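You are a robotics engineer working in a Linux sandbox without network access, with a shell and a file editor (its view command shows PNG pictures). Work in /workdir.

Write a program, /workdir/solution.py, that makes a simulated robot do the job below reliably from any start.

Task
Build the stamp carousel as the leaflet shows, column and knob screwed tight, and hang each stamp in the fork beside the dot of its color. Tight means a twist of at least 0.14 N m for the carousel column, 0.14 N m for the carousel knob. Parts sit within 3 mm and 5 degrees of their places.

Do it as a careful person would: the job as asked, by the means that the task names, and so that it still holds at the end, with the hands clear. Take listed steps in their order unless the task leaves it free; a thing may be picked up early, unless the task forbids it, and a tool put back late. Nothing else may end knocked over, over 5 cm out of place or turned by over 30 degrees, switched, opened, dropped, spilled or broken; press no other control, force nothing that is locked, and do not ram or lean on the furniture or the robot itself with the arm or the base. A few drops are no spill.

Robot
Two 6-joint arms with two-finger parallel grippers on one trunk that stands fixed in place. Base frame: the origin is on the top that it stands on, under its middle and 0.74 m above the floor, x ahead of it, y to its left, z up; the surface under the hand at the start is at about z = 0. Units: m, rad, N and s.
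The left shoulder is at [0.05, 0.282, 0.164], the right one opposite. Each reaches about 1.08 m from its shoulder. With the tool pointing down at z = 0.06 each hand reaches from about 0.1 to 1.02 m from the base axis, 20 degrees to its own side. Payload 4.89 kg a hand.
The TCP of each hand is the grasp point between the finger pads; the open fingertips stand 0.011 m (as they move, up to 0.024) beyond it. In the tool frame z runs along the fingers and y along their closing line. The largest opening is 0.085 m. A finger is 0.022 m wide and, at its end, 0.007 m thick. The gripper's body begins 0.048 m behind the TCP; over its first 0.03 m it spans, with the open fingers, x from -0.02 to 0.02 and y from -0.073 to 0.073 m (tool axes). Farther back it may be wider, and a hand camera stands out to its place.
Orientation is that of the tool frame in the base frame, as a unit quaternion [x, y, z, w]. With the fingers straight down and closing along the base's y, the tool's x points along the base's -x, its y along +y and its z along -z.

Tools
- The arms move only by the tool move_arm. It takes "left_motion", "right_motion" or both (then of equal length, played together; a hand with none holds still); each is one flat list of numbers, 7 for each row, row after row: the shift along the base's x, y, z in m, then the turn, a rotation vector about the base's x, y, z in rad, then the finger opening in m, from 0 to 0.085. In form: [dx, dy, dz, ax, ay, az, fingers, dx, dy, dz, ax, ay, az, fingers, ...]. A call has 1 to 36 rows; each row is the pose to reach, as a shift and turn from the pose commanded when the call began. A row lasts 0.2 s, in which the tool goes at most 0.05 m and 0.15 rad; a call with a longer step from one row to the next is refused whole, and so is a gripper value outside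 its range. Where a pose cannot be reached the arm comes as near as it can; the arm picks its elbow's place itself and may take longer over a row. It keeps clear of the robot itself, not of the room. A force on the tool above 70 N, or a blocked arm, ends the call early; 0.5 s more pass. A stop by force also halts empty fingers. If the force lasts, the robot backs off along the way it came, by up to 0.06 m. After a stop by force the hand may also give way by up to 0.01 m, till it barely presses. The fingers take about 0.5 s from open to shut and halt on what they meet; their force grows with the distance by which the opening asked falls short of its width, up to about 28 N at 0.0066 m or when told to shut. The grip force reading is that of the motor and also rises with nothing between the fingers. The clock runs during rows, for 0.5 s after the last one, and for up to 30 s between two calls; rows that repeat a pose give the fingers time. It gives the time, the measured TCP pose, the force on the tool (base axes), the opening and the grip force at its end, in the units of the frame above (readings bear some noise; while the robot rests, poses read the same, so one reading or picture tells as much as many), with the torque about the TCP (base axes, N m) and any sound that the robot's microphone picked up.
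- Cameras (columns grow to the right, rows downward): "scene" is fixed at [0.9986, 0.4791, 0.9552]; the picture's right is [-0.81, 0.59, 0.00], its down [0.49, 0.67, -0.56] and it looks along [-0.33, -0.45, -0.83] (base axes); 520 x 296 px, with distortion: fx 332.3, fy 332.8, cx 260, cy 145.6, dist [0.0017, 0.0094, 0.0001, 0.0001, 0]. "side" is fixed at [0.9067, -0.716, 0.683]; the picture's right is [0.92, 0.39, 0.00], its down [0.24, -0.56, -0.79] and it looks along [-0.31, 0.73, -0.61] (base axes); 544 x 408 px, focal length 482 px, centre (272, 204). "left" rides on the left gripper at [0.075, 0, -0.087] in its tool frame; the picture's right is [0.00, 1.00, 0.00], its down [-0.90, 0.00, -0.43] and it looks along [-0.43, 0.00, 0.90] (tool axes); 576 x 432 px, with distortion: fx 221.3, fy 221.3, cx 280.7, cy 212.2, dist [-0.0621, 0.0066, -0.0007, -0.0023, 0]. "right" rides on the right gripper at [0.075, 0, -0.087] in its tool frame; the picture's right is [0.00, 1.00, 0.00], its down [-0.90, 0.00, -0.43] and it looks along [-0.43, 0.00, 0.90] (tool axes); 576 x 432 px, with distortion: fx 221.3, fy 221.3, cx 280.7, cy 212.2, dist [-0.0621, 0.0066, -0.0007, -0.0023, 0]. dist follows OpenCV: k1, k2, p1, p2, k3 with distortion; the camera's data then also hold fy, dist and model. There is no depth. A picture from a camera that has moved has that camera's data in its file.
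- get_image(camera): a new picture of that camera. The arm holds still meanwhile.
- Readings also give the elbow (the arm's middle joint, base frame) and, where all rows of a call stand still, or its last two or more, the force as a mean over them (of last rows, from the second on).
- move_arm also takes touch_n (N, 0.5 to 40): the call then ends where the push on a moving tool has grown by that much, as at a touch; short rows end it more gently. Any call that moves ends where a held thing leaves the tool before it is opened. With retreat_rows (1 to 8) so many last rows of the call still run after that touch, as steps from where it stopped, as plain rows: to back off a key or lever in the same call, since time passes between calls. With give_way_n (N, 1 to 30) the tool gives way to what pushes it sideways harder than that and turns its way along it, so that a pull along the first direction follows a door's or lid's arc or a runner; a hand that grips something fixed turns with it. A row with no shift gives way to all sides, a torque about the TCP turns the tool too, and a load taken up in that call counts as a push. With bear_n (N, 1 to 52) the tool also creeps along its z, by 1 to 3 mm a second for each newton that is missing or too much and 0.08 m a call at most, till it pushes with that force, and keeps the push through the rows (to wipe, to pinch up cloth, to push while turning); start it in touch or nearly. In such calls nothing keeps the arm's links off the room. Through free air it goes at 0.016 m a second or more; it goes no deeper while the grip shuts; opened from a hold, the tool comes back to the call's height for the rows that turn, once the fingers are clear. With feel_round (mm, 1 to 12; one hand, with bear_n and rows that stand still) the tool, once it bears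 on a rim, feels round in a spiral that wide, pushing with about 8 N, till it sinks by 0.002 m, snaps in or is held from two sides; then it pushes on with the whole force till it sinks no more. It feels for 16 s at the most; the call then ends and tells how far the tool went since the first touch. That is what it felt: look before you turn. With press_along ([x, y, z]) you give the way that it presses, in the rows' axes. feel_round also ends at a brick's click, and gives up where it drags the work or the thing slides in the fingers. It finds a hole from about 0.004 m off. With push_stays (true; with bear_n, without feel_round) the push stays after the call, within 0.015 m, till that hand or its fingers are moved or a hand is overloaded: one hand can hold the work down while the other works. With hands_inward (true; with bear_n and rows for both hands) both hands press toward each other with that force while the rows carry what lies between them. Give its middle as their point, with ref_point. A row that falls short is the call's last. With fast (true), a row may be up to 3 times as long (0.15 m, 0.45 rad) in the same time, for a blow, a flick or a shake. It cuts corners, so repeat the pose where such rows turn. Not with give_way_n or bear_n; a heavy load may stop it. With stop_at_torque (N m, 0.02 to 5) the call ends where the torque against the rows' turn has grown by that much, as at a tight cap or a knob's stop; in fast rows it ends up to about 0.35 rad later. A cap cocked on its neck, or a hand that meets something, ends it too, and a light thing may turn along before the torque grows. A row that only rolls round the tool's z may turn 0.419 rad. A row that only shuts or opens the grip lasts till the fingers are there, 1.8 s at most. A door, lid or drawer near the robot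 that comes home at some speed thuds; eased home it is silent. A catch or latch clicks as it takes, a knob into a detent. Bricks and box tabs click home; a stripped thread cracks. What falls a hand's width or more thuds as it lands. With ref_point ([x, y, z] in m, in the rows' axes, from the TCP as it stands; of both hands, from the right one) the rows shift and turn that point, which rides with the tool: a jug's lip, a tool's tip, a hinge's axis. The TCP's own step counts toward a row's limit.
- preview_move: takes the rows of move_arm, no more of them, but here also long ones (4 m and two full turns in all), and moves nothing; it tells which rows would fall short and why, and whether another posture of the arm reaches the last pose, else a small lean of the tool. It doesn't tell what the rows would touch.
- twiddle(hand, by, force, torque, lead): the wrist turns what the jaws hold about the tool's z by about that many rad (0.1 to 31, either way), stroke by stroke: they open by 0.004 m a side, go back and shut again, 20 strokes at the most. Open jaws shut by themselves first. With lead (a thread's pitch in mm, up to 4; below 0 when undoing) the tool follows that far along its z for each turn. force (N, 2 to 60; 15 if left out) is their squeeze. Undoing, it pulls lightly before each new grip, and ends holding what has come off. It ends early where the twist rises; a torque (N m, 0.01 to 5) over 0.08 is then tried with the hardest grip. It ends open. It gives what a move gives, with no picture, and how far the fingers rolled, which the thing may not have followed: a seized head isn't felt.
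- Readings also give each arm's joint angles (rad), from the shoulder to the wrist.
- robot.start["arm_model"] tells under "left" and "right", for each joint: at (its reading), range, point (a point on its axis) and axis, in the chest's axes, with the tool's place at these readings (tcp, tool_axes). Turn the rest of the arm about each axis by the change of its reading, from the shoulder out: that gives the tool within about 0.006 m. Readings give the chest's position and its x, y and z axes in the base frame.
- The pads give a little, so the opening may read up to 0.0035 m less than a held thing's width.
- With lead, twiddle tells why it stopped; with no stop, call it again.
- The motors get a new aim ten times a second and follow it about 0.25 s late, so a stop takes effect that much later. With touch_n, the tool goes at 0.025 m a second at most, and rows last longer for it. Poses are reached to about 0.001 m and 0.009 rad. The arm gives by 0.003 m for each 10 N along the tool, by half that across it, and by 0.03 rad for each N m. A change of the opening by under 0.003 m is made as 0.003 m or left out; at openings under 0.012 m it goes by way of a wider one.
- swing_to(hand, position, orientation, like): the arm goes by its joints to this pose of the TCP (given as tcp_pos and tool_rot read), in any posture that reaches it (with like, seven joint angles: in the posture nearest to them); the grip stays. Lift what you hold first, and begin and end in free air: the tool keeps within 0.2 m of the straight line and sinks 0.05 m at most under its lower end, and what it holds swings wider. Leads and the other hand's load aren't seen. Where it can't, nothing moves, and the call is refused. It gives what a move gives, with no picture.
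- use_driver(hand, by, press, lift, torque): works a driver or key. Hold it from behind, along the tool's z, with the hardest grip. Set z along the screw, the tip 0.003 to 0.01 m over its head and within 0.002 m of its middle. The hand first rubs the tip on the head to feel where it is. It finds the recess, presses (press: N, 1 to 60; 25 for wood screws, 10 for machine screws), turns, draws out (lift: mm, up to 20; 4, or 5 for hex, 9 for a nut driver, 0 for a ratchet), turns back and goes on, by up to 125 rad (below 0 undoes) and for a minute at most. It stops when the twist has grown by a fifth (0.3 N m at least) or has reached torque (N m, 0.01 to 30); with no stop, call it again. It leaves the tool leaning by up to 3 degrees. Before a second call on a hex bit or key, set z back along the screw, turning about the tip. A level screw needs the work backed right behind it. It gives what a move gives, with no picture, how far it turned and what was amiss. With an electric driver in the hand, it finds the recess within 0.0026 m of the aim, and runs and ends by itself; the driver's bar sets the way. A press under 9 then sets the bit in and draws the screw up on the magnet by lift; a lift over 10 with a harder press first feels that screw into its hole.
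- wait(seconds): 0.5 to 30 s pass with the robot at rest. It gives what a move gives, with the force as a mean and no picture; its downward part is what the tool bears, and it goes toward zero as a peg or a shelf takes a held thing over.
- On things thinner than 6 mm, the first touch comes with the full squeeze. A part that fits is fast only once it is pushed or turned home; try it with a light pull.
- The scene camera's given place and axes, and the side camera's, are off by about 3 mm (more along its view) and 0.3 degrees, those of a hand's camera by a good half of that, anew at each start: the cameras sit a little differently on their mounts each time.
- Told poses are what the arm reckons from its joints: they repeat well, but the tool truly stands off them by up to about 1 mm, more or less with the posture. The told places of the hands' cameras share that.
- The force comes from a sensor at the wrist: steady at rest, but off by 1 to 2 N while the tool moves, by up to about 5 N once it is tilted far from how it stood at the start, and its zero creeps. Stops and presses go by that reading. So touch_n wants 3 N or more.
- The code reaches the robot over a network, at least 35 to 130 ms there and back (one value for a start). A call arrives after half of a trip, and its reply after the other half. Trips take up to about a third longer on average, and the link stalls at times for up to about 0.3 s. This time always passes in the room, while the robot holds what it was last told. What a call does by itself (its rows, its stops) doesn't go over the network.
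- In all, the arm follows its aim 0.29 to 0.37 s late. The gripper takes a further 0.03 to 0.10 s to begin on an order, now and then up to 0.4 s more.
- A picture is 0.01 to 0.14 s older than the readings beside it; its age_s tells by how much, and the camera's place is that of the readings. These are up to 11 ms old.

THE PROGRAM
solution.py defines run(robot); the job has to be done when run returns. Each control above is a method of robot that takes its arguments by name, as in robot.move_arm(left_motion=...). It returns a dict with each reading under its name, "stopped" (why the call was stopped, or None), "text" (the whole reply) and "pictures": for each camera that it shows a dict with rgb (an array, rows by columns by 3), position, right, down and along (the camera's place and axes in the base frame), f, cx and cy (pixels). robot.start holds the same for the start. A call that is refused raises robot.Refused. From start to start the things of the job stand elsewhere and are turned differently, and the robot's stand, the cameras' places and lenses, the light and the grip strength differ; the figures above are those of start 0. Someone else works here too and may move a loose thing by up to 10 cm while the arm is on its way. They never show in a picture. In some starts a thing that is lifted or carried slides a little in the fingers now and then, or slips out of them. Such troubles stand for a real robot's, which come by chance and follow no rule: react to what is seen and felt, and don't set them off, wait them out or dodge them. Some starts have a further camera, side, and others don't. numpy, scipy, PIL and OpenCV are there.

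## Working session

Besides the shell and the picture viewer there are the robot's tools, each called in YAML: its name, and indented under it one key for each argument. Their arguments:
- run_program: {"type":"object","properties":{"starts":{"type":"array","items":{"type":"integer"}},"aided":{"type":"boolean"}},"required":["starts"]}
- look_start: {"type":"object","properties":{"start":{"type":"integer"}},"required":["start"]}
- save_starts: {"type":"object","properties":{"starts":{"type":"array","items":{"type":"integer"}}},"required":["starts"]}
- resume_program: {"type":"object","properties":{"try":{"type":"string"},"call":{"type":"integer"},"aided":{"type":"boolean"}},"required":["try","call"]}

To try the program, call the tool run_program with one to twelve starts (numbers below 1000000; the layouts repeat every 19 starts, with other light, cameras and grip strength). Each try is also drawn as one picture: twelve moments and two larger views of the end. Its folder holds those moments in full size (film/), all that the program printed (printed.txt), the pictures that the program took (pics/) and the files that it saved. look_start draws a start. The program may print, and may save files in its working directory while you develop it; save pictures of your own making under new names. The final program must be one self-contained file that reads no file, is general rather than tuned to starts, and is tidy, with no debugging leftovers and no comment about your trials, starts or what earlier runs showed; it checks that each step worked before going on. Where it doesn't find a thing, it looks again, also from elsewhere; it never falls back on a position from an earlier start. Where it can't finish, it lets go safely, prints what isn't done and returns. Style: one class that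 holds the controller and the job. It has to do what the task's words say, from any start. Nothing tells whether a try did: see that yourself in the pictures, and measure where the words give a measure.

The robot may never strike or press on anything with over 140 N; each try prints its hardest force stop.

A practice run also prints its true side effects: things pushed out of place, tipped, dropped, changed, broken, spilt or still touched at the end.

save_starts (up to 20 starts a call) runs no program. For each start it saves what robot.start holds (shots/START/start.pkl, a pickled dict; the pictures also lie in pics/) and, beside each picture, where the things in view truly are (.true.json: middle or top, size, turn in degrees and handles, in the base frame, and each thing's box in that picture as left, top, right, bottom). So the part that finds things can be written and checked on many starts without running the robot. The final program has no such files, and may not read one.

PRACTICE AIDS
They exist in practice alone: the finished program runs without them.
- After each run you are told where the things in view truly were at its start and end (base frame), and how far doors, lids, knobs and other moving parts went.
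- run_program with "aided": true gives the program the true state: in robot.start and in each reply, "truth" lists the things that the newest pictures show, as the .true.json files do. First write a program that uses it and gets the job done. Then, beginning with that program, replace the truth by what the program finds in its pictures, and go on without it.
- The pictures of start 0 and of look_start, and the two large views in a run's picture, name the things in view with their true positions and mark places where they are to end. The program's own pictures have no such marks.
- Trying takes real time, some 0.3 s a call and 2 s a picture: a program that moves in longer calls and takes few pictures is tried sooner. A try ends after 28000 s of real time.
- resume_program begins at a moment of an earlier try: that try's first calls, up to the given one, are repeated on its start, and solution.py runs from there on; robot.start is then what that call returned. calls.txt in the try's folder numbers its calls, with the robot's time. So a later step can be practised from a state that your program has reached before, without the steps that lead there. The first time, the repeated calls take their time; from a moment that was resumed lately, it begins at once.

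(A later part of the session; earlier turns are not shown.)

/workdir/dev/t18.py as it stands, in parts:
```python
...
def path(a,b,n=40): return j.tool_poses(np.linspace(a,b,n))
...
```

run_program:
  starts: [149,150,151,152,153,154,155,156,157,158]

```text
start 149: the program ran to its end; ended at 1380 s after 499 calls; force stops 0; side effects: none; picture: runs/037_start149/film.png
truly, at the start (base frame, m): carousel foot middle [0.508, 0.049, 0.016], turned -43.0 degrees; carousel wheel middle [0.522, -0.237, 0.012], turned 100.0 degrees; paid stamp middle [0.535, 0.336, 0.038], turned 168.0 degrees; copy stamp middle [0.642, -0.33, 0.038], turned 68.0 degrees; draft stamp middle [0.614, 0.4, 0.038], turned 17.0 degrees; posted stamp middle [0.668, -0.187, 0.038], turned 95.0 degrees; entered stamp middle [0.579, 0.254, 0.038], turned 95.0 degrees; overdue stamp middle [0.658, 0.27, 0.038], turned 111.0 degrees; filed stamp middle [0.531, 0.413, 0.038], turned -92.0 degrees; void stamp middle [0.643, 0.343, 0.038], turned 103.0 degrees; carousel column middle [0.444, 0.324, 0.017], turned -143.0 degrees; carousel knob middle [0.462, 0.384, 0.014], turned 101.0 degrees; stamp tray middle [0.55, 0.325, 0.007], turned 101.0 degrees; wheel tray middle [0.556, -0.243, 0.006], turned 80.0 degrees; carousel leaflet middle [0.206, 0.114, 0.133], turned 89.0 degrees
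truly, at the end (base frame, m): carousel foot middle [0.507, 0.05, 0.016], turned -47.0 degrees; carousel wheel middle [0.507, 0.05, 0.098], turned 101.0 degrees; paid stamp middle [0.572, 0.063, 0.087], turned 101.0 degrees; copy stamp middle [0.544, 0.105, 0.087], turned 145.0 degrees; draft stamp middle [0.494, 0.116, 0.087], turned -169.0 degrees; posted stamp middle [0.451, 0.088, 0.087], turned -124.0 degrees; entered stamp middle [0.441, 0.037, 0.087], turned -79.0 degrees; overdue stamp middle [0.469, -0.006, 0.087], turned -35.0 degrees; filed stamp middle [0.519, -0.015, 0.087], turned 11.0 degrees; void stamp middle [0.561, 0.013, 0.087], turned 56.0 degrees; carousel column middle [0.507, 0.05, 0.068], turned 112.0 degrees; carousel knob middle [0.507, 0.05, 0.117], turned 103.0 degrees; stamp tray middle [0.55, 0.325, 0.007], turned 101.0 degrees
The carousel is built and all stamps hang in their forks.

start 150: the program ran to its end; ended at 1324 s after 472 calls; force stops 0; side effects: none; picture: runs/037_start150/film.png
truly, at the start (base frame, m): carousel foot middle [0.496, 0.047, 0.016], turned -74.0 degrees; carousel wheel middle [0.516, -0.208, 0.012], turned 114.0 degrees; paid stamp middle [0.575, 0.289, 0.038], turned 98.0 degrees; copy stamp middle [0.656, -0.267, 0.038], turned 82.0 degrees; draft stamp middle [0.632, 0.344, 0.038], turned 35.0 degrees; posted stamp middle [0.645, -0.123, 0.038], turned 109.0 degrees; entered stamp middle [0.576, 0.214, 0.038], turned 85.0 degrees; overdue stamp middle [0.656, 0.215, 0.038], turned 101.0 degrees; filed stamp middle [0.636, 0.47, 0.034], turned 57.0 degrees; void stamp middle [0.631, 0.294, 0.038], turned -9.0 degrees; carousel column middle [0.514, 0.283, 0.014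], turned 51.0 degrees; carousel knob middle [0.455, 0.45, 0.01], turned -50.0 degrees; stamp tray middle [0.56, 0.289, 0.007], turned 91.0 degrees; wheel tray middle [0.551, -0.205, 0.006], turned 94.0 degrees; carousel leaflet middle [0.233, -0.004, 0.133], turned 84.0 degrees
truly, at the end (base frame, m): carousel foot middle [0.492, 0.049, 0.016], turned -77.0 degrees; carousel wheel middle [0.492, 0.049, 0.098], turned 179.0 degrees; paid stamp middle [0.493, 0.116, 0.087], turned 179.0 degrees; copy stamp middle [0.446, 0.097, 0.087], turned -136.0 degrees; draft stamp middle [0.426, 0.05, 0.087], turned -90.0 degrees; posted stamp middle [0.444, 0.003, 0.087], turned -47.0 degrees; entered stamp middle [0.492, -0.017, 0.087], turned 0.0 degrees; overdue stamp middle [0.539, 0.001, 0.087], turned 43.0 degrees; filed stamp middle [0.559, 0.048, 0.087], turned 90.0 degrees; void stamp middle [0.54, 0.095, 0.087], turned 135.0 degrees; carousel column middle [0.492, 0.049, 0.068], turned -114.0 degrees; carousel knob middle [0.492, 0.049, 0.117], turned -42.0 degrees
The carousel is built and all stamps hang in their forks.

start 151: the program ran to its end; ended at 1353 s after 480 calls; force stops 0; side effects: none; picture: runs/037_start151/film.png
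truly, at the start (base frame, m): carousel foot middle [0.533, -0.033, 0.016], turned 30.0 degrees; carousel wheel middle [0.536, -0.342, 0.012], turned 108.0 degrees; paid stamp middle [0.53, 0.207, 0.038], turned -142.0 degrees; copy stamp middle [0.669, -0.417, 0.038], turned 76.0 degrees; draft stamp middle [0.571, 0.364, 0.034], turned -1.0 degrees; posted stamp middle [0.674, -0.272, 0.038], turned 103.0 degrees; entered stamp middle [0.565, 0.125, 0.038], turned 84.0 degrees; overdue stamp middle [0.645, 0.125, 0.038], turned 100.0 degrees; filed stamp middle [0.495, 0.291, 0.038], turned -152.0 degrees; void stamp middle [0.645, 0.2, 0.038], turned 92.0 degrees; carousel column middle [0.449, 0.24, 0.014], turned 92.0 degrees; carousel knob middle [0.475, 0.349, 0.01], turned 43.0 degrees; stamp tray middle [0.55, 0.2, 0.007], turned 90.0 degrees; wheel tray middle [0.571, -0.344, 0.006], turned 88.0 degrees; carousel leaflet middle [0.233, 0.019, 0.133], turned 79.0 degrees
truly, at the end (base frame, m): carousel foot middle [0.466, -0.039, 0.016], turned 28.0 degrees; carousel wheel middle [0.466, -0.039, 0.098], turned 102.0 degrees; paid stamp middle [0.532, -0.025, 0.087], turned 103.0 degrees; copy stamp middle [0.502, 0.017, 0.087], turned 148.0 degrees; draft stamp middle [0.452, 0.026, 0.087], turned -167.0 degrees; posted stamp middle [0.411, -0.003, 0.087], turned -123.0 degrees; entered stamp middle [0.401, -0.053, 0.087], turned -78.0 degrees; overdue stamp middle [0.43, -0.095, 0.087], turned -34.0 degrees; filed stamp middle [0.48, -0.104, 0.087], turned 12.0 degrees; void stamp middle [0.521, -0.075, 0.087], turned 57.0 degrees; carousel column middle [0.466, -0.039, 0.068], turned -120.0 degrees; carousel knob middle [0.466, -0.039, 0.117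], turned 34.0 degrees
The carousel is built and all stamps hang in their forks.

start 152: the program ran to its end; ended at 1300 s after 474 calls; force stops 0; side effects: none; picture: runs/037_start152/film.png
truly, at the start (base frame, m): carousel foot middle [0.512, 0.052, 0.016], turned 146.0 degrees; carousel wheel middle [0.496, -0.25, 0.012], turned 109.0 degrees; paid stamp middle [0.57, 0.32, 0.038], turned -28.0 degrees; copy stamp middle [0.63, -0.321, 0.038], turned 77.0 degrees; draft stamp middle [0.632, 0.391, 0.038], turned 131.0 degrees; posted stamp middle [0.632, -0.176, 0.038], turned 104.0 degrees; entered stamp middle [0.568, 0.223, 0.038], turned 86.0 degrees; overdue stamp middle [0.648, 0.226, 0.038], turned 102.0 degrees; filed stamp middle [0.585, 0.463, 0.034], turned -16.0 degrees; void stamp middle [0.645, 0.3, 0.038], turned 94.0 degrees; carousel column middle [0.456, 0.303, 0.014], turned -145.0 degrees; carousel knob middle [0.46, 0.382, 0.014], turned 87.0 degrees; wheel tray middle [0.531, -0.25, 0.006], turned 89.0 degrees; stamp tray middle [0.55, 0.297, 0.007], turned 92.0 degrees; carousel leaflet middle [0.202, 0.064, 0.133], turned 78.0 degrees
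truly, at the end (base frame, m): carousel foot middle [0.51, 0.052, 0.016], turned 143.0 degrees; carousel wheel middle [0.51, 0.052, 0.098], turned 110.0 degrees; paid stamp middle [0.573, 0.075, 0.087], turned 111.0 degrees; copy stamp middle [0.538, 0.112, 0.087], turned 156.0 degrees; draft stamp middle [0.487, 0.115, 0.087], turned -160.0 degrees; posted stamp middle [0.45, 0.079, 0.087], turned -114.0 degrees; entered stamp middle [0.448, 0.028, 0.087], turned -70.0 degrees; overdue stamp middle [0.483, -0.008, 0.087], turned -25.0 degrees; filed stamp middle [0.534, -0.01, 0.087], turned 20.0 degrees; void stamp middle [0.571, 0.024, 0.087], turned 65.0 degrees; carousel column middle [0.51, 0.052, 0.068], turned -37.0 degrees; carousel knob middle [0.51, 0.052, 0.117], turned 93.0 degrees
The carousel is built and all stamps hang in their forks.

start 153: the program ran to its end; ended at 1234 s after 449 calls; force stops 0; side effects: none; picture: runs/037_start153/film.png
truly, at the start (base frame, m): carousel foot middle [0.469, 0.036, 0.016], turned 50.0 degrees; carousel wheel middle [0.517, -0.206, 0.012], turned 111.0 degrees; paid stamp middle [0.56, 0.303, 0.038], turned 100.0 degrees; copy stamp middle [0.653, -0.275, 0.038], turned 79.0 degrees; draft stamp middle [0.636, 0.382, 0.038], turned 97.0 degrees; posted stamp middle [0.652, -0.13, 0.038], turned 106.0 degrees; entered stamp middle [0.564, 0.229, 0.038], turned 87.0 degrees; overdue stamp middle [0.644, 0.232, 0.038], turned 103.0 degrees; filed stamp middle [0.588, 0.382, 0.038], turned 122.0 degrees; void stamp middle [0.624, 0.3, 0.038], turned -76.0 degrees; carousel column middle [0.456, 0.273, 0.014], turned -71.0 degrees; carousel knob middle [0.501, 0.366, 0.014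], turned -65.0 degrees; stamp tray middle [0.545, 0.303, 0.007], turned 93.0 degrees; wheel tray middle [0.552, -0.206, 0.006], turned 91.0 degrees; carousel leaflet middle [0.21, -0.036, 0.133], turned 102.0 degrees
truly, at the end (base frame, m): carousel foot middle [0.468, 0.036, 0.016], turned 45.0 degrees; carousel wheel middle [0.469, 0.036, 0.098], turned 110.0 degrees; paid stamp middle [0.53, 0.059, 0.087], turned 110.0 degrees; copy stamp middle [0.497, 0.097, 0.087], turned 155.0 degrees; draft stamp middle [0.446, 0.098, 0.087], turned -160.0 degrees; posted stamp middle [0.408, 0.064, 0.087], turned -115.0 degrees; entered stamp middle [0.406, 0.013, 0.087], turned -70.0 degrees; overdue stamp middle [0.44, -0.024, 0.087], turned -25.0 degrees; filed stamp middle [0.491, -0.027, 0.087], turned 20.0 degrees; void stamp middle [0.529, 0.008, 0.087], turned 64.0 degrees; carousel column middle [0.468, 0.036, 0.068], turned -25.0 degrees; carousel knob middle [0.468, 0.036, 0.117], turned -60.0 degrees
The carousel is built and all stamps hang in their forks.

start 154: the program ran to its end; ended at 1293 s after 464 calls; force stops 0; side effects: none; picture: runs/037_start154/film.png
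truly, at the start (base frame, m): carousel foot middle [0.478, 0.022, 0.016], turned 19.0 degrees; carousel wheel middle [0.439, -0.246, 0.012], turned 122.0 degrees; paid stamp middle [0.515, 0.255, 0.038], turned 101.0 degrees; copy stamp middle [0.586, -0.288, 0.038], turned 90.0 degrees; draft stamp middle [0.59, 0.423, 0.034], turned 8.0 degrees; posted stamp middle [0.557, -0.146, 0.038], turned 117.0 degrees; entered stamp middle [0.52, 0.18, 0.038], turned 88.0 degrees; overdue stamp middle [0.599, 0.186, 0.038], turned 104.0 degrees; filed stamp middle [0.47, 0.287, 0.038], turned -89.0 degrees; void stamp middle [0.594, 0.261, 0.038], turned 96.0 degrees; carousel column middle [0.425, 0.249, 0.052], turned 94.0 degrees; carousel knob middle [0.427, 0.347, 0.014], turned -144.0 degrees; stamp tray middle [0.5, 0.254, 0.007], turned 94.0 degrees; wheel tray middle [0.474, -0.239, 0.006], turned 102.0 degrees
truly, at the end (base frame, m): carousel foot middle [0.473, 0.023, 0.016], turned 0.0 degrees; carousel wheel middle [0.473, 0.023, 0.098], turned 179.0 degrees; paid stamp middle [0.474, 0.089, 0.087], turned 179.0 degrees; copy stamp middle [0.427, 0.071, 0.087], turned -136.0 degrees; draft stamp middle [0.406, 0.023, 0.087], turned -90.0 degrees; posted stamp middle [0.426, -0.023, 0.087], turned -46.0 degrees; entered stamp middle [0.472, -0.043, 0.087], turned -1.0 degrees; overdue stamp middle [0.519, -0.025, 0.087], turned 44.0 degrees; filed stamp middle [0.539, 0.022, 0.087], turned 89.0 degrees; void stamp middle [0.521, 0.069, 0.087], turned 135.0 degrees; carousel column middle [0.473, 0.023, 0.068], turned 75.0 degrees; carousel knob middle [0.473, 0.023, 0.117], turned -148.0 degrees; wheel tray middle [0.474, -0.239, 0.006], turned 102.0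 degrees
The carousel is built and all stamps hang in their forks.

start 155: the program ran to its end; ended at 1371 s after 505 calls; force stops 0; side effects: none; picture: runs/037_start155/film.png
truly, at the start (base frame, m): carousel foot middle [0.519, 0.061, 0.016], turned -179.0 degrees; carousel wheel middle [0.514, -0.21, 0.012], turned 114.0 degrees; paid stamp middle [0.565, 0.3, 0.038], turned 97.0 degrees; copy stamp middle [0.654, -0.27, 0.038], turned 82.0 degrees; draft stamp middle [0.643, 0.348, 0.038], turned -18.0 degrees; posted stamp middle [0.644, -0.126, 0.038], turned 109.0 degrees; entered stamp middle [0.565, 0.225, 0.038], turned 84.0 degrees; overdue stamp middle [0.645, 0.225, 0.038], turned 100.0 degrees; filed stamp middle [0.477, 0.468, 0.034], turned 115.0 degrees; void stamp middle [0.621, 0.292, 0.038], turned -17.0 degrees; carousel column middle [0.452, 0.318, 0.017], turned -171.0 degrees; carousel knob middle [0.498, 0.376, 0.014], turned -135.0 degrees; wheel tray middle [0.549, -0.207, 0.006], turned 94.0 degrees; stamp tray middle [0.55, 0.3, 0.007], turned 90.0 degrees; carousel leaflet middle [0.192, 0.058, 0.133], turned 85.0 degrees
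truly, at the end (base frame, m): carousel foot middle [0.515, 0.059, 0.016], turned 172.0 degrees; carousel wheel middle [0.515, 0.058, 0.098], turned 177.0 degrees; paid stamp middle [0.519, 0.125, 0.087], turned 176.0 degrees; copy stamp middle [0.47, 0.107, 0.087], turned -138.0 degrees; draft stamp middle [0.449, 0.061, 0.087], turned -93.0 degrees; posted stamp middle [0.466, 0.014, 0.087], turned -48.0 degrees; entered stamp middle [0.512, -0.008, 0.087], turned -3.0 degrees; overdue stamp middle [0.56, 0.009, 0.087], turned 42.0 degrees; filed stamp middle [0.581, 0.054, 0.087], turned 87.0 degrees; void stamp middle [0.564, 0.103, 0.087], turned 132.0 degrees; carousel column middle [0.515, 0.059, 0.068], turned -12.0 degrees; carousel knob middle [0.515, 0.059, 0.117], turned -140.0 degrees
The carousel is built and all stamps hang in their forks.

start 156: the program ran to its end; ended at 1262 s after 442 calls; force stops 0; side effects: none; picture: runs/037_start156/film.png
truly, at the start (base frame, m): carousel foot middle [0.546, 0.061, 0.016], turned 80.0 degrees; carousel wheel middle [0.494, -0.175, 0.012], turned 112.0 degrees; paid stamp middle [0.568, 0.289, 0.038], turned 133.0 degrees; copy stamp middle [0.631, -0.241, 0.038], turned 80.0 degrees; draft stamp middle [0.518, 0.46, 0.034], turned 157.0 degrees; posted stamp middle [0.626, -0.096, 0.038], turned 107.0 degrees; entered stamp middle [0.565, 0.225, 0.038], turned 84.0 degrees; overdue stamp middle [0.645, 0.225, 0.038], turned 100.0 degrees; filed stamp middle [0.586, 0.366, 0.038], turned 126.0 degrees; void stamp middle [0.641, 0.315, 0.038], turned -97.0 degrees; carousel column middle [0.475, 0.3, 0.052], turned 90.0 degrees; carousel knob middle [0.455, 0.363, 0.014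], turned -22.0 degrees; stamp tray middle [0.55, 0.3, 0.007], turned 90.0 degrees; wheel tray middle [0.529, -0.174, 0.006], turned 92.0 degrees; carousel leaflet middle [0.211, 0.007, 0.133], turned 74.0 degrees
truly, at the end (base frame, m): carousel foot middle [0.541, 0.062, 0.016], turned 74.0 degrees; carousel wheel middle [0.541, 0.062, 0.098], turned 98.0 degrees; paid stamp middle [0.606, 0.071, 0.087], turned 97.0 degrees; copy stamp middle [0.581, 0.115, 0.087], turned 143.0 degrees; draft stamp middle [0.531, 0.127, 0.087], turned -171.0 degrees; posted stamp middle [0.488, 0.102, 0.087], turned -127.0 degrees; entered stamp middle [0.475, 0.052, 0.087], turned -81.0 degrees; overdue stamp middle [0.502, 0.009, 0.087], turned -37.0 degrees; filed stamp middle [0.55, -0.003, 0.087], turned 9.0 degrees; void stamp middle [0.594, 0.023, 0.087], turned 52.0 degrees; carousel column middle [0.541, 0.062, 0.068], turned 84.0 degrees; carousel knob middle [0.541, 0.062, 0.117], turned -37.0 degrees
The carousel is built and all stamps hang in their forks.

start 157: the program ran to its end; ended at 1392 s after 509 calls; force stops 0; side effects: none; picture: runs/037_start157/film.png
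truly, at the start (base frame, m): carousel foot middle [0.542, 0.064, 0.016], turned -86.0 degrees; carousel wheel middle [0.506, -0.192, 0.012], turned 88.0 degrees; paid stamp middle [0.557, 0.29, 0.038], turned 94.0 degrees; copy stamp middle [0.605, -0.307, 0.038], turned 56.0 degrees; draft stamp middle [0.593, 0.37, 0.038], turned -7.0 degrees; posted stamp middle [0.659, -0.173, 0.038], turned 83.0 degrees; entered stamp middle [0.553, 0.215, 0.038], turned 81.0 degrees; overdue stamp middle [0.633, 0.211, 0.038], turned 97.0 degrees; filed stamp middle [0.529, 0.453, 0.034], turned 147.0 degrees; void stamp middle [0.625, 0.307, 0.038], turned 171.0 degrees; carousel column middle [0.502, 0.321, 0.014], turned 38.0 degrees; carousel knob middle [0.446, 0.461, 0.01], turned 165.0 degrees; stamp tray middle [0.542, 0.291, 0.007], turned 87.0 degrees; wheel tray middle [0.538, -0.205, 0.006], turned 68.0 degrees
truly, at the end (base frame, m): carousel foot middle [0.541, 0.065, 0.016], turned -90.0 degrees; carousel wheel middle [0.541, 0.065, 0.098], turned 88.0 degrees; paid stamp middle [0.607, 0.063, 0.087], turned 89.0 degrees; copy stamp middle [0.59, 0.11, 0.087], turned 133.0 degrees; draft stamp middle [0.544, 0.132, 0.087], turned 176.0 degrees; posted stamp middle [0.496, 0.113, 0.087], turned -136.0 degrees; entered stamp middle [0.475, 0.066, 0.087], turned -92.0 degrees; overdue stamp middle [0.494, 0.02, 0.087], turned -48.0 degrees; filed stamp middle [0.539, -0.001, 0.087], turned -2.0 degrees; void stamp middle [0.587, 0.016, 0.087], turned 44.0 degrees; carousel column middle [0.541, 0.065, 0.068], turned -26.0 degrees; carousel knob middle [0.541, 0.065, 0.117], turned 168.0 degrees; stamp tray middle [0.542, 0.291, 0.007], turned 87.0 degrees
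The carousel is built and all stamps hang in their forks.

start 158: the program ran to its end; ended at 1507 s after 527 calls; force stops 0; side effects: none; picture: runs/037_start158/film.png
truly, at the start (base frame, m): carousel foot middle [0.502, 0.06, 0.016], turned -119.0 degrees; carousel wheel middle [0.503, -0.237, 0.012], turned 131.0 degrees; paid stamp middle [0.545, 0.288, 0.038], turned 117.0 degrees; copy stamp middle [0.654, -0.255, 0.038], turned 99.0 degrees; draft stamp middle [0.645, 0.375, 0.038], turned 94.0 degrees; posted stamp middle [0.603, -0.119, 0.038], turned 126.0 degrees; entered stamp middle [0.565, 0.225, 0.038], turned 84.0 degrees; overdue stamp middle [0.645, 0.225, 0.038], turned 100.0 degrees; filed stamp middle [0.534, 0.466, 0.034], turned 96.0 degrees; void stamp middle [0.649, 0.288, 0.038], turned -95.0 degrees; carousel column middle [0.487, 0.294, 0.014], turned 105.0 degrees; carousel knob middle [0.455, 0.402, 0.014], turned 159.0 degrees; stamp tray middle [0.55, 0.3, 0.007], turned 90.0 degrees; wheel tray middle [0.536, -0.225, 0.006], turned 111.0 degrees; carousel leaflet middle [0.234, 0.086, 0.133], turned 90.0 degrees
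truly, at the end (base frame, m): carousel foot middle [0.499, 0.055, 0.016], turned -124.0 degrees; carousel wheel middle [0.499, 0.055, 0.098], turned 175.0 degrees; paid stamp middle [0.505, 0.12, 0.087], turned 174.0 degrees; copy stamp middle [0.456, 0.105, 0.087], turned -140.0 degrees; draft stamp middle [0.433, 0.06, 0.087], turned -95.0 degrees; posted stamp middle [0.449, 0.012, 0.087], turned -49.0 degrees; entered stamp middle [0.494, -0.012, 0.087], turned -5.0 degrees; overdue stamp middle [0.541, 0.005, 0.087], turned 41.0 degrees; filed stamp middle [0.567, 0.049, 0.087], turned 85.0 degrees; void stamp middle [0.55, 0.098, 0.087], turned 130.0 degrees; carousel column middle [0.499, 0.055, 0.068], turned -164.0 degrees; carousel knob middle [0.499, 0.055, 0.117], turned 153.0 degrees; stamp tray middle [0.55, 0.3, 0.007], turned 90.0 degrees
The carousel is built and all stamps hang in their forks.
```

```bash
cd /workdir; ls runs/037_start151; cat > dev/endcheck.py <<'E'
import sys,numpy as np
# lines: start fx fy  wx wy wyaw  then paid,copy,draft,posted,entered,overdue,filed,void as x y yaw (mm, deg)
for l in sys.stdin:
    v=list(map(float,l.split()))
    if not v: continue
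    s,f,w,wy,S=int(v[0]),np.array(v[1:3]),np.array(v[3:5]),v[5],np.reshape(v[6:],(8,3))
    a=np.radians(wy-90+45*np.arange(8)); best=None
    d=S[:,:2]-w-66.2*np.c_[np.cos(a),np.sin(a)]; t=(S[:,2]-wy-45*np.arange(8)+180)%360-180
    print(s,'wheel off axis %.1f'%np.linalg.norm(w-f),'worst stamp %.1f mm'%np.linalg.norm(d,axis=1).max(),'%d deg'%abs(t).max())
E
python dev/endcheck.py <<'E'
149 507 50 507 50 101 572 63 101 544 105 145 494 116 -169 451 88 -124 441 37 -79 469 -6 -35 519 -15 11 561 13 56
150 492 49 492 49 179 493 116 179 446 97 -136 426 50 -90 444 3 -47 492 -17 0 539 1 43 559 48 90 540 95 135
151 466 -39 466 -39 102 532 -25 103 502 17 148 452 26 -167 411 -3 -123 401 -53 -78 430 -95 -34 480 -104 12 521 -75 57
152 510 52 510 52 110 573 75 111 538 112 156 487 115 -160 450 79 -114 448 28 -70 483 -8 -25 534 -10 20 571 24 65
153 468 36 469 36 110 530 59 110 497 97 155 446 98 -160 408 64 -115 406 13 -70 440 -24 -25 491 -27 20 529 8 64
154 473 23 473 23 179 474 89 179 427 71 -136 406 23 -90 426 -23 -46 472 -43 -1 519 -25 44 539 22 89 521 69 135
155 515 59 515 58 177 519 125 176 470 107 -138 449 61 -93 466 14 -48 512 -8 -3 560 9 42 581 54 87 564 103 132
156 541 62 541 62 98 606 71 97 581 115 143 531 127 -171 488 102 -127 475 52 -81 502 9 -37 550 -3 9 594 23 52
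157 541 65 541 65 88 607 63 89 590 110 133 544 132 176 496 113 -136 475 66 -92 494 20 -48 539 -1 -2 587 16 44
158 499 55 499 55 175 505 120 174 456 105 -140 433 60 -95 449 12 -49 494 -12 -5 541 5 41 567 49 85 550 98 130
E
cat runs/037_start15*/printed.txt | sort | uniq -c
```

```text
calls.txt
film
film.png
pics
printed.txt
solution.py
149 wheel off axis 0.0 worst stamp 1.5 mm 1 deg
150 wheel off axis 0.0 worst stamp 1.2 mm 1 deg
151 wheel off axis 0.0 worst stamp 1.3 mm 1 deg
152 wheel off axis 0.0 worst stamp 1.4 mm 1 deg
153 wheel off axis 1.0 worst stamp 1.3 mm 1 deg
154 wheel off axis 0.0 worst stamp 1.4 mm 1 deg
155 wheel off axis 1.0 worst stamp 1.0 mm 1 deg
156 wheel off axis 0.0 worst stamp 1.0 mm 1 deg
157 wheel off axis 0.0 worst stamp 1.4 mm 2 deg
158 wheel off axis 0.0 worst stamp 2.1 mm 1 deg
      9 The carousel is built and all stamps hang in their forks.
```

View /workdir/runs/037_start151/film.png

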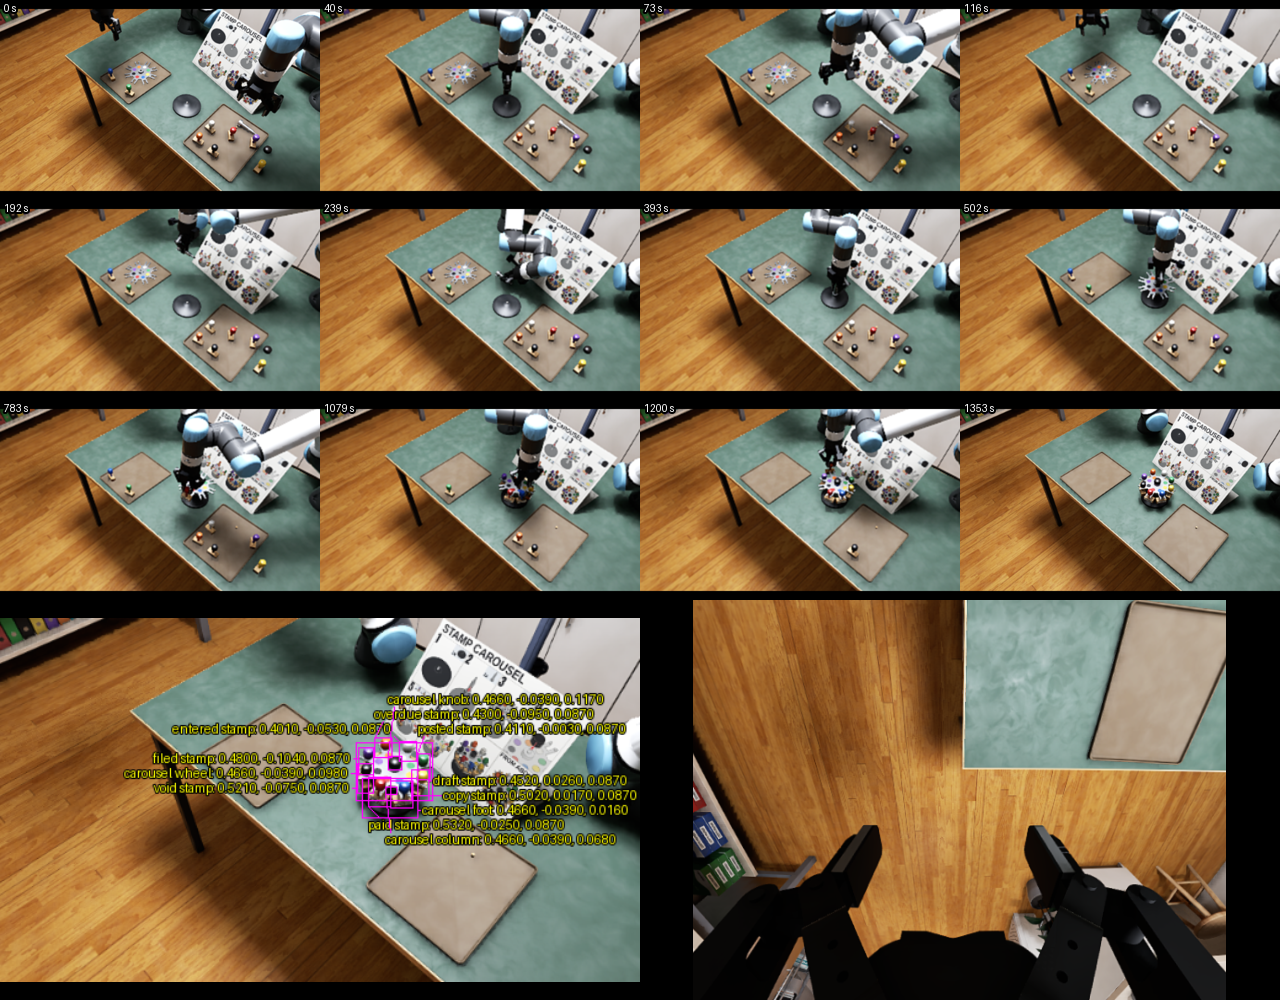

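```bash
cd /workdir/runs/037_start151; grep -n get_image calls.txt | awk '$2>225 && $2<400 {printf "%s@%s ", $1,$2}'; echo; ls pics | grep png | wc -l; ls pics | head -8; python - <<'E'
import glob,os,cv2,numpy as np,json
T=[float(l.split()[1]) for l in open('calls.txt') if 'get_image' in l]
F=[f for f in sorted(glob.glob('pics/*.png'),key=lambda f:int(os.path.basename(f).split('_')[0])) if not os.path.basename(f).startswith('000')]
print(len(T),len(F))
ims=[]
for t,f in zip(T,F):
    if 235<t<345:
        im=cv2.resize(cv2.imread(f),(384,288)); cv2.putText(im,f'{t:.0f}s {os.path.basename(f)}',(5,20),0,.6,(0,255,255),2); ims.append(im)
while len(ims)%4: ims.append(ims[0]*0)
cv2.imwrite('/tmp/m.png',np.vstack([np.hstack(ims[i:i+4]) for i in range(0,len(ims),4)]))
E
```

```text
88:88@226.9 91:91@235.8 96:96@248.6 103:103@263.8 106:106@270.9 110:110@282.6 117:117@300.0 121:121@306.0 129:129@325.9 
124
000_left.json
000_left.png
000_right.json
000_right.png
000_scene.json
000_scene.png
000_side.json
000_side.png
120 120
```

View /tmp/m.png

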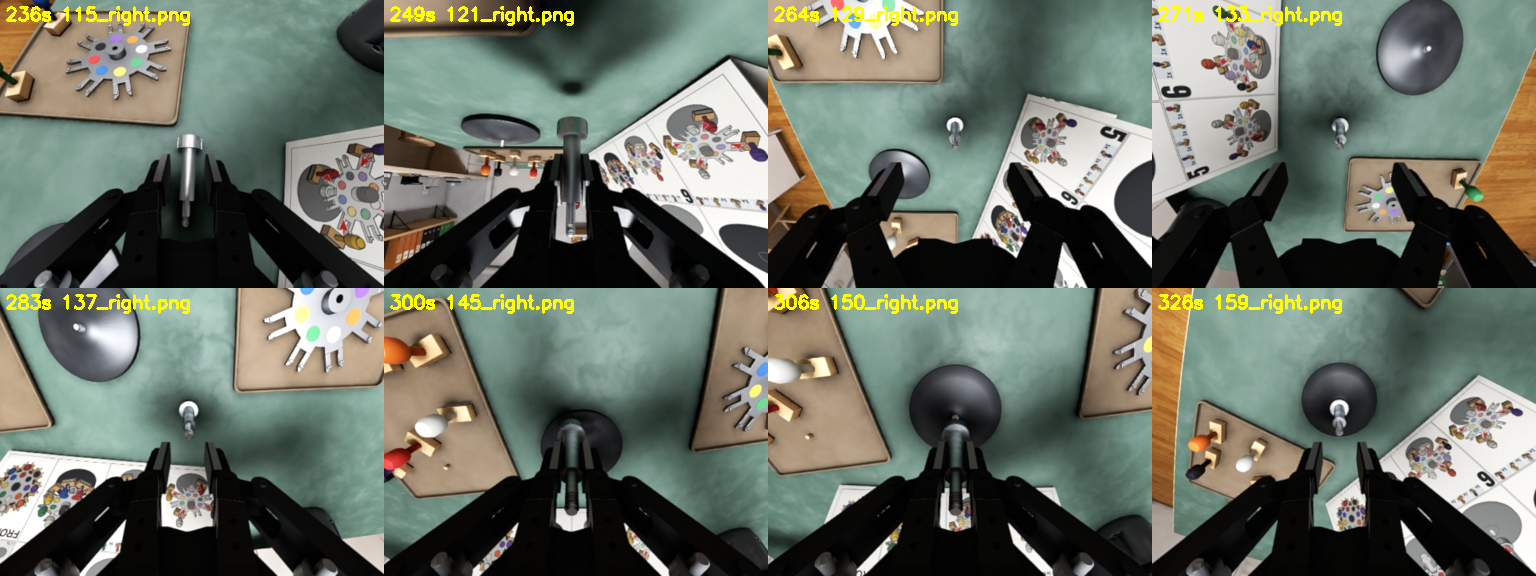

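run_program:
  starts: [159,160,161,162,163,164,165,166,167]

```text
start 159: the program ran to its end; ended at 1380 s after 516 calls; force stops 0; side effects: none; picture: runs/038_start159/film.png
truly, at the start (base frame, m): carousel foot middle [0.544, 0.02, 0.016], turned -91.0 degrees; carousel wheel middle [0.473, -0.188, 0.012], turned 109.0 degrees; paid stamp middle [0.571, 0.29, 0.038], turned 98.0 degrees; copy stamp middle [0.607, -0.26, 0.038], turned 77.0 degrees; draft stamp middle [0.466, 0.466, 0.034], turned 158.0 degrees; posted stamp middle [0.61, -0.115, 0.038], turned 104.0 degrees; entered stamp middle [0.572, 0.215, 0.038], turned 85.0 degrees; overdue stamp middle [0.652, 0.217, 0.038], turned 101.0 degrees; filed stamp middle [0.569, 0.365, 0.038], turned 82.0 degrees; void stamp middle [0.617, 0.295, 0.038], turned 102.0 degrees; carousel column middle [0.506, 0.273, 0.014], turned -69.0 degrees; carousel knob middle [0.519, 0.377, 0.014], turned -17.0 degrees; stamp tray middle [0.556, 0.29, 0.007], turned 91.0 degrees; wheel tray middle [0.508, -0.188, 0.006], turned 89.0 degrees; carousel leaflet middle [0.214, 0.047, 0.133], turned 94.0 degrees
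truly, at the end (base frame, m): carousel foot middle [0.542, 0.02, 0.016], turned -92.0 degrees; carousel wheel middle [0.542, 0.02, 0.098], turned 105.0 degrees; paid stamp middle [0.607, 0.037, 0.087], turned 104.0 degrees; copy stamp middle [0.576, 0.077, 0.087], turned 149.0 degrees; draft stamp middle [0.525, 0.084, 0.087], turned -165.0 degrees; posted stamp middle [0.486, 0.054, 0.087], turned -120.0 degrees; entered stamp middle [0.477, 0.004, 0.087], turned -76.0 degrees; overdue stamp middle [0.508, -0.035, 0.087], turned -31.0 degrees; filed stamp middle [0.559, -0.044, 0.087], turned 14.0 degrees; void stamp middle [0.599, -0.014, 0.087], turned 59.0 degrees; carousel column middle [0.542, 0.02, 0.068], turned 17.0 degrees; carousel knob middle [0.542, 0.02, 0.117], turned -23.0 degrees
The carousel is built and all stamps hang in their forks.

start 160: the program ran to its end; ended at 1213 s after 427 calls; force stops 0; side effects: none; picture: runs/038_start160/film.png
truly, at the start (base frame, m): carousel foot middle [0.498, 0.046, 0.016], turned 59.0 degrees; carousel wheel middle [0.502, -0.239, 0.012], turned 110.0 degrees; paid stamp middle [0.584, 0.305, 0.038], turned -179.0 degrees; copy stamp middle [0.637, -0.309, 0.038], turned 78.0 degrees; draft stamp middle [0.639, 0.463, 0.034], turned -115.0 degrees; posted stamp middle [0.637, -0.164, 0.038], turned 105.0 degrees; entered stamp middle [0.558, 0.218, 0.038], turned 83.0 degrees; overdue stamp middle [0.638, 0.217, 0.038], turned 99.0 degrees; filed stamp middle [0.548, 0.465, 0.034], turned -131.0 degrees; void stamp middle [0.64, 0.292, 0.038], turned 91.0 degrees; carousel column middle [0.47, 0.295, 0.052], turned 89.0 degrees; carousel knob middle [0.514, 0.344,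 0.014], turned 5.0 degrees; stamp tray middle [0.545, 0.294, 0.007], turned 89.0 degrees; wheel tray middle [0.537, -0.239, 0.006], turned 90.0 degrees; carousel leaflet middle [0.212, 0.001, 0.133], turned 85.0 degrees
truly, at the end (base frame, m): carousel foot middle [0.497, 0.049, 0.016], turned 54.0 degrees; carousel wheel middle [0.497, 0.049, 0.098], turned 113.0 degrees; paid stamp middle [0.558, 0.076, 0.087], turned 113.0 degrees; copy stamp middle [0.522, 0.111, 0.087], turned 157.0 degrees; draft stamp middle [0.47, 0.11, 0.087], turned -157.0 degrees; posted stamp middle [0.435, 0.074, 0.087], turned -112.0 degrees; entered stamp middle [0.435, 0.023, 0.087], turned -67.0 degrees; overdue stamp middle [0.472, -0.013, 0.087], turned -22.0 degrees; filed stamp middle [0.524, -0.012, 0.087], turned 23.0 degrees; void stamp middle [0.559, 0.024, 0.087], turned 68.0 degrees; carousel column middle [0.497, 0.049, 0.068], turned 90.0 degrees; carousel knob middle [0.497, 0.049, 0.117], turned 12.0 degrees
The carousel is built and all stamps hang in their forks.

start 161: the program ran to its end; ended at 1330 s after 473 calls; force stops 0; side effects: none; picture: runs/038_start161/film.png
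truly, at the start (base frame, m): carousel foot middle [0.458, -0.011, 0.016], turned -137.0 degrees; carousel wheel middle [0.491, -0.268, 0.012], turned 109.0 degrees; paid stamp middle [0.506, 0.236, 0.038], turned 97.0 degrees; copy stamp middle [0.624, -0.341, 0.038], turned 77.0 degrees; draft stamp middle [0.543, 0.401, 0.034], turned 163.0 degrees; posted stamp middle [0.628, -0.196, 0.038], turned 104.0 degrees; entered stamp middle [0.506, 0.161, 0.038], turned 84.0 degrees; overdue stamp middle [0.586, 0.161, 0.038], turned 100.0 degrees; filed stamp middle [0.506, 0.311, 0.038], turned 81.0 degrees; void stamp middle [0.574, 0.264, 0.038], turned -24.0 degrees; carousel column middle [0.427, 0.29, 0.014], turned 172.0 degrees; carousel knob middle [0.404, 0.401, 0.01], turned 149.0 degrees; wheel tray middle [0.526, -0.269, 0.006], turned 89.0 degrees; stamp tray middle [0.491, 0.236, 0.007], turned 90.0 degrees
truly, at the end (base frame, m): carousel foot middle [0.457, -0.013, 0.016], turned -136.0 degrees; carousel wheel middle [0.456, -0.014, 0.098], turned 110.0 degrees; paid stamp middle [0.519, 0.009, 0.087], turned 109.0 degrees; copy stamp middle [0.485, 0.046, 0.087], turned 155.0 degrees; draft stamp middle [0.433, 0.048, 0.087], turned -160.0 degrees; posted stamp middle [0.397, 0.014, 0.087], turned -114.0 degrees; entered stamp middle [0.393, -0.037, 0.087], turned -70.0 degrees; overdue stamp middle [0.429, -0.074, 0.087], turned -25.0 degrees; filed stamp middle [0.479, -0.076, 0.087], turned 21.0 degrees; void stamp middle [0.516, -0.041, 0.087], turned 65.0 degrees; carousel column middle [0.457, -0.013, 0.068], turned 163.0 degrees; carousel knob middle [0.457, -0.013, 0.117], turned 159.0 degrees; stamp tray middle [0.491, 0.236, 0.007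], turned 90.0 degrees
The carousel is built and all stamps hang in their forks.

start 162: the program ran to its end; ended at 1366 s after 493 calls; force stops 0; side effects: none; picture: runs/038_start162/film.png
truly, at the start (base frame, m): carousel foot middle [0.486, 0.052, 0.016], turned -92.0 degrees; carousel wheel middle [0.494, -0.249, 0.012], turned 109.0 degrees; paid stamp middle [0.575, 0.287, 0.038], turned 103.0 degrees; copy stamp middle [0.628, -0.32, 0.038], turned 77.0 degrees; draft stamp middle [0.604, 0.382, 0.038], turned 122.0 degrees; posted stamp middle [0.629, -0.175, 0.038], turned 104.0 degrees; entered stamp middle [0.584, 0.213, 0.038], turned 90.0 degrees; overdue stamp middle [0.663, 0.222, 0.038], turned 106.0 degrees; filed stamp middle [0.584, 0.461, 0.034], turned 71.0 degrees; void stamp middle [0.647, 0.285, 0.038], turned 89.0 degrees; carousel column middle [0.431, 0.306, 0.019], turned 57.0 degrees; carousel knob middle [0.486, 0.334, 0.014], turned 61.0 degrees; stamp tray middle [0.56, 0.286, 0.007], turned 96.0 degrees; wheel tray middle [0.529, -0.25, 0.006], turned 89.0 degrees; carousel leaflet middle [0.205, -0.028, 0.133], turned 80.0 degrees
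truly, at the end (base frame, m): carousel foot middle [0.484, 0.051, 0.016], turned -92.0 degrees; carousel wheel middle [0.484, 0.051, 0.098], turned 111.0 degrees; paid stamp middle [0.546, 0.075, 0.087], turned 111.0 degrees; copy stamp middle [0.511, 0.113, 0.087], turned 155.0 degrees; draft stamp middle [0.461, 0.113, 0.087], turned -160.0 degrees; posted stamp middle [0.422, 0.079, 0.087], turned -114.0 degrees; entered stamp middle [0.421, 0.027, 0.087], turned -70.0 degrees; overdue stamp middle [0.456, -0.008, 0.087], turned -25.0 degrees; filed stamp middle [0.507, -0.012, 0.087], turned 20.0 degrees; void stamp middle [0.544, 0.023, 0.087], turned 66.0 degrees; carousel column middle [0.484, 0.051, 0.068], turned 63.0 degrees; carousel knob middle [0.484, 0.051, 0.117], turned 65.0 degrees; wheel tray middle [0.529, -0.249, 0.006], turned 89.0 degrees
The carousel is built and all stamps hang in their forks.

start 163: the program ran to its end; ended at 1235 s after 456 calls; force stops 0; side effects: none; picture: runs/038_start163/film.png
truly, at the start (base frame, m): carousel foot middle [0.486, 0.049, 0.016], turned 29.0 degrees; carousel wheel middle [0.515, -0.23, 0.012], turned 114.0 degrees; paid stamp middle [0.557, 0.286, 0.038], turned 99.0 degrees; copy stamp middle [0.654, -0.29, 0.038], turned 82.0 degrees; draft stamp middle [0.615, 0.357, 0.038], turned 109.0 degrees; posted stamp middle [0.645, -0.146, 0.038], turned 109.0 degrees; entered stamp middle [0.56, 0.211, 0.038], turned 86.0 degrees; overdue stamp middle [0.64, 0.215, 0.038], turned 102.0 degrees; filed stamp middle [0.584, 0.441, 0.034], turned -177.0 degrees; void stamp middle [0.637, 0.29, 0.038], turned 94.0 degrees; carousel column middle [0.502, 0.283, 0.014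], turned 178.0 degrees; carousel knob middle [0.522, 0.351, 0.014], turned 107.0 degrees; wheel tray middle [0.55, -0.227, 0.006], turned 94.0 degrees; stamp tray middle [0.542, 0.286, 0.007], turned 92.0 degrees; carousel leaflet middle [0.199, 0.042, 0.133], turned 77.0 degrees
truly, at the end (base frame, m): carousel foot middle [0.484, 0.05, 0.016], turned 28.0 degrees; carousel wheel middle [0.484, 0.049, 0.098], turned -180.0 degrees; paid stamp middle [0.483, 0.116, 0.087], turned -180.0 degrees; copy stamp middle [0.435, 0.097, 0.087], turned -135.0 degrees; draft stamp middle [0.417, 0.048, 0.087], turned -91.0 degrees; posted stamp middle [0.437, 0.002, 0.087], turned -45.0 degrees; entered stamp middle [0.484, -0.017, 0.087], turned 0.0 degrees; overdue stamp middle [0.531, 0.003, 0.087], turned 45.0 degrees; filed stamp middle [0.55, 0.049, 0.087], turned 91.0 degrees; void stamp middle [0.53, 0.097, 0.087], turned 135.0 degrees; carousel column middle [0.484, 0.05, 0.068], turned 115.0 degrees; carousel knob middle [0.484, 0.05, 0.117], turned 118.0 degrees; stamp tray middle [0.542, 0.286, 0.007], turned 92.0 degrees
The carousel is built and all stamps hang in their forks.

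start 164: the program ran to its end; ended at 1445 s after 520 calls; force stops 0; side effects: none; picture: runs/038_start164/film.png
truly, at the start (base frame, m): carousel foot middle [0.49, 0.0, 0.016], turned -3.0 degrees; carousel wheel middle [0.474, -0.234, 0.012], turned 105.0 degrees; paid stamp middle [0.489, 0.236, 0.038], turned -62.0 degrees; copy stamp middle [0.603, -0.316, 0.038], turned 73.0 degrees; draft stamp middle [0.574, 0.411, 0.034], turned -133.0 degrees; posted stamp middle [0.615, -0.171, 0.038], turned 100.0 degrees; entered stamp middle [0.521, 0.164, 0.038], turned 86.0 degrees; overdue stamp middle [0.601, 0.167, 0.038], turned 102.0 degrees; filed stamp middle [0.504, 0.301, 0.038], turned -6.0 degrees; void stamp middle [0.584, 0.27, 0.038], turned -151.0 degrees; carousel column middle [0.428, 0.263, 0.014], turned 54.0 degrees; carousel knob middle [0.472, 0.409, 0.01], turned -1.0 degrees; stamp tray middle [0.504, 0.238, 0.007], turned 92.0 degrees; wheel tray middle [0.509, -0.237, 0.006], turned 85.0 degrees; carousel leaflet middle [0.181, 0.006, 0.133], turned 92.0 degrees
truly, at the end (base frame, m): carousel foot middle [0.49, 0.001, 0.016], turned -7.0 degrees; carousel wheel middle [0.489, 0.0, 0.098], turned 135.0 degrees; paid stamp middle [0.536, 0.047, 0.087], turned 134.0 degrees; copy stamp middle [0.488, 0.067, 0.087], turned -180.0 degrees; draft stamp middle [0.442, 0.047, 0.087], turned -134.0 degrees; posted stamp middle [0.423, 0.0, 0.087], turned -90.0 degrees; entered stamp middle [0.442, -0.047, 0.087], turned -45.0 degrees; overdue stamp middle [0.49, -0.066, 0.087], turned 0.0 degrees; filed stamp middle [0.538, -0.046, 0.087], turned 46.0 degrees; void stamp middle [0.556, 0.0, 0.087], turned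 88.0 degrees; carousel column middle [0.49, 0.001, 0.068], turned -35.0 degrees; carousel knob middle [0.49, 0.001, 0.117], turned 5.0 degrees
The carousel is built and all stamps hang in their forks.

start 165: the program ran to its end; ended at 1396 s after 525 calls; force stops 0; side effects: none; picture: runs/038_start165/film.png
truly, at the start (base frame, m): carousel foot middle [0.374, -0.038, 0.016], turned 25.0 degrees; carousel wheel middle [0.567, -0.196, 0.012], turned 163.0 degrees; paid stamp middle [0.244, 0.204, 0.038], turned 121.0 degrees; copy stamp middle [0.704, -0.13, 0.038], turned 131.0 degrees; draft stamp middle [0.262, 0.297, 0.038], turned 139.0 degrees; posted stamp middle [0.587, -0.043, 0.038], turned 158.0 degrees; entered stamp middle [0.311, 0.134, 0.038], turned 129.0 degrees; overdue stamp middle [0.368, 0.191, 0.038], turned 145.0 degrees; filed stamp middle [0.13, 0.295, 0.034], turned 137.0 degrees; void stamp middle [0.315, 0.244, 0.038], turned 137.0 degrees; carousel column middle [0.176, 0.138, 0.014], turned -94.0 degrees; carousel knob middle [0.064, 0.218, 0.01], turned -93.0 degrees; wheel tray middle [0.588, -0.168, 0.006], turned 143.0 degrees; carousel leaflet middle [0.176, -0.235, 0.133], turned 145.0 degrees; stamp tray middle [0.247, 0.177, 0.007], turned 135.0 degrees
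truly, at the end (base frame, m): carousel foot middle [0.372, -0.037, 0.016], turned 23.0 degrees; carousel wheel middle [0.372, -0.037, 0.098], turned 159.0 degrees; paid stamp middle [0.395, 0.025, 0.087], turned 160.0 degrees; copy stamp middle [0.345, 0.023, 0.087], turned -155.0 degrees; draft stamp middle [0.308, -0.014, 0.087], turned -112.0 degrees; posted stamp middle [0.31, -0.065, 0.087], turned -66.0 degrees; entered stamp middle [0.348, -0.1, 0.087], turned -21.0 degrees; overdue stamp middle [0.399, -0.098, 0.087], turned 24.0 degrees; filed stamp middle [0.434, -0.061, 0.087], turned 70.0 degrees; void stamp middle [0.432, -0.011, 0.087], turned 115.0 degrees; carousel column middle [0.372, -0.037, 0.068], turned -65.0 degrees; carousel knob middle [0.372, -0.037, 0.117], turned -79.0 degrees; carousel leaflet middle [0.176, -0.235, 0.133], turned 145.0 degrees
The carousel is built and all stamps hang in their forks.

start 166: the program ran to its end; ended at 1384 s after 495 calls; force stops 0; side effects: none; picture: runs/038_start166/film.png
truly, at the start (base frame, m): carousel foot middle [0.486, 0.042, 0.016], turned -31.0 degrees; carousel wheel middle [0.515, -0.235, 0.012], turned 107.0 degrees; paid stamp middle [0.57, 0.36, 0.038], turned -68.0 degrees; copy stamp middle [0.646, -0.312, 0.038], turned 75.0 degrees; draft stamp middle [0.63, 0.393, 0.038], turned -88.0 degrees; posted stamp middle [0.654, -0.167, 0.038], turned 102.0 degrees; entered stamp middle [0.565, 0.225, 0.038], turned 84.0 degrees; overdue stamp middle [0.645, 0.225, 0.038], turned 100.0 degrees; filed stamp middle [0.591, 0.473, 0.034], turned 43.0 degrees; void stamp middle [0.645, 0.3, 0.038], turned 92.0 degrees; carousel column middle [0.508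, 0.321, 0.014], turned -48.0 degrees; carousel knob middle [0.428, 0.456, 0.01], turned -130.0 degrees; stamp tray middle [0.55, 0.3, 0.007], turned 90.0 degrees; wheel tray middle [0.55, -0.236, 0.006], turned 87.0 degrees; carousel leaflet middle [0.233, 0.128, 0.133], turned 102.0 degrees
truly, at the end (base frame, m): carousel foot middle [0.48, 0.038, 0.016], turned -35.0 degrees; carousel wheel middle [0.48, 0.038, 0.098], turned 114.0 degrees; paid stamp middle [0.541, 0.065, 0.087], turned 113.0 degrees; copy stamp middle [0.505, 0.1, 0.087], turned 159.0 degrees; draft stamp middle [0.453, 0.1, 0.087], turned -157.0 degrees; posted stamp middle [0.419, 0.063, 0.087], turned -112.0 degrees; entered stamp middle [0.419, 0.011, 0.087], turned -67.0 degrees; overdue stamp middle [0.456, -0.023, 0.087], turned -22.0 degrees; filed stamp middle [0.507, -0.023, 0.087], turned 25.0 degrees; void stamp middle [0.542, 0.014, 0.087], turned 68.0 degrees; carousel column middle [0.48, 0.038, 0.068], turned 25.0 degrees; carousel knob middle [0.48, 0.038, 0.117], turned -117.0 degrees
The carousel is built and all stamps hang in their forks.

start 167: the program ran to its end; ended at 1395 s after 510 calls; force stops 0; side effects: none; picture: runs/038_start167/film.png
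truly, at the start (base frame, m): carousel foot middle [0.479, 0.031, 0.016], turned -161.0 degrees; carousel wheel middle [0.495, -0.221, 0.012], turned 97.0 degrees; paid stamp middle [0.545, 0.308, 0.038], turned 147.0 degrees; copy stamp middle [0.61, -0.32, 0.038], turned 65.0 degrees; draft stamp middle [0.618, 0.393, 0.038], turned 174.0 degrees; posted stamp middle [0.644, -0.179, 0.038], turned 92.0 degrees; entered stamp middle [0.565, 0.225, 0.038], turned 84.0 degrees; overdue stamp middle [0.645, 0.225, 0.038], turned 100.0 degrees; filed stamp middle [0.65, 0.458, 0.034], turned 156.0 degrees; void stamp middle [0.645, 0.3, 0.038], turned 92.0 degrees; carousel column middle [0.432, 0.335, 0.016], turned -165.0 degrees; carousel knob middle [0.45, 0.471, 0.01], turned 122.0 degrees; stamp tray middle [0.55, 0.3, 0.007], turned 90.0 degrees; wheel tray middle [0.529, -0.229, 0.006], turned 77.0 degrees; carousel leaflet middle [0.216, 0.037, 0.133], turned 97.0 degrees
truly, at the end (base frame, m): carousel foot middle [0.479, 0.033, 0.016], turned -164.0 degrees; carousel wheel middle [0.479, 0.034, 0.098], turned 93.0 degrees; paid stamp middle [0.545, 0.037, 0.087], turned 93.0 degrees; copy stamp middle [0.522, 0.083, 0.087], turned 138.0 degrees; draft stamp middle [0.475, 0.1, 0.087], turned -176.0 degrees; posted stamp middle [0.429, 0.079, 0.087], turned -132.0 degrees; entered stamp middle [0.411, 0.03, 0.087], turned -87.0 degrees; overdue stamp middle [0.433, -0.016, 0.087], turned -42.0 degrees; filed stamp middle [0.482, -0.032, 0.087], turned 3.0 degrees; void stamp middle [0.528, -0.012, 0.087], turned 48.0 degrees; carousel column middle [0.479, 0.033, 0.068], turned 112.0 degrees; carousel knob middle [0.479, 0.033, 0.117], turned 111.0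 degrees
The carousel is built and all stamps hang in their forks.
```

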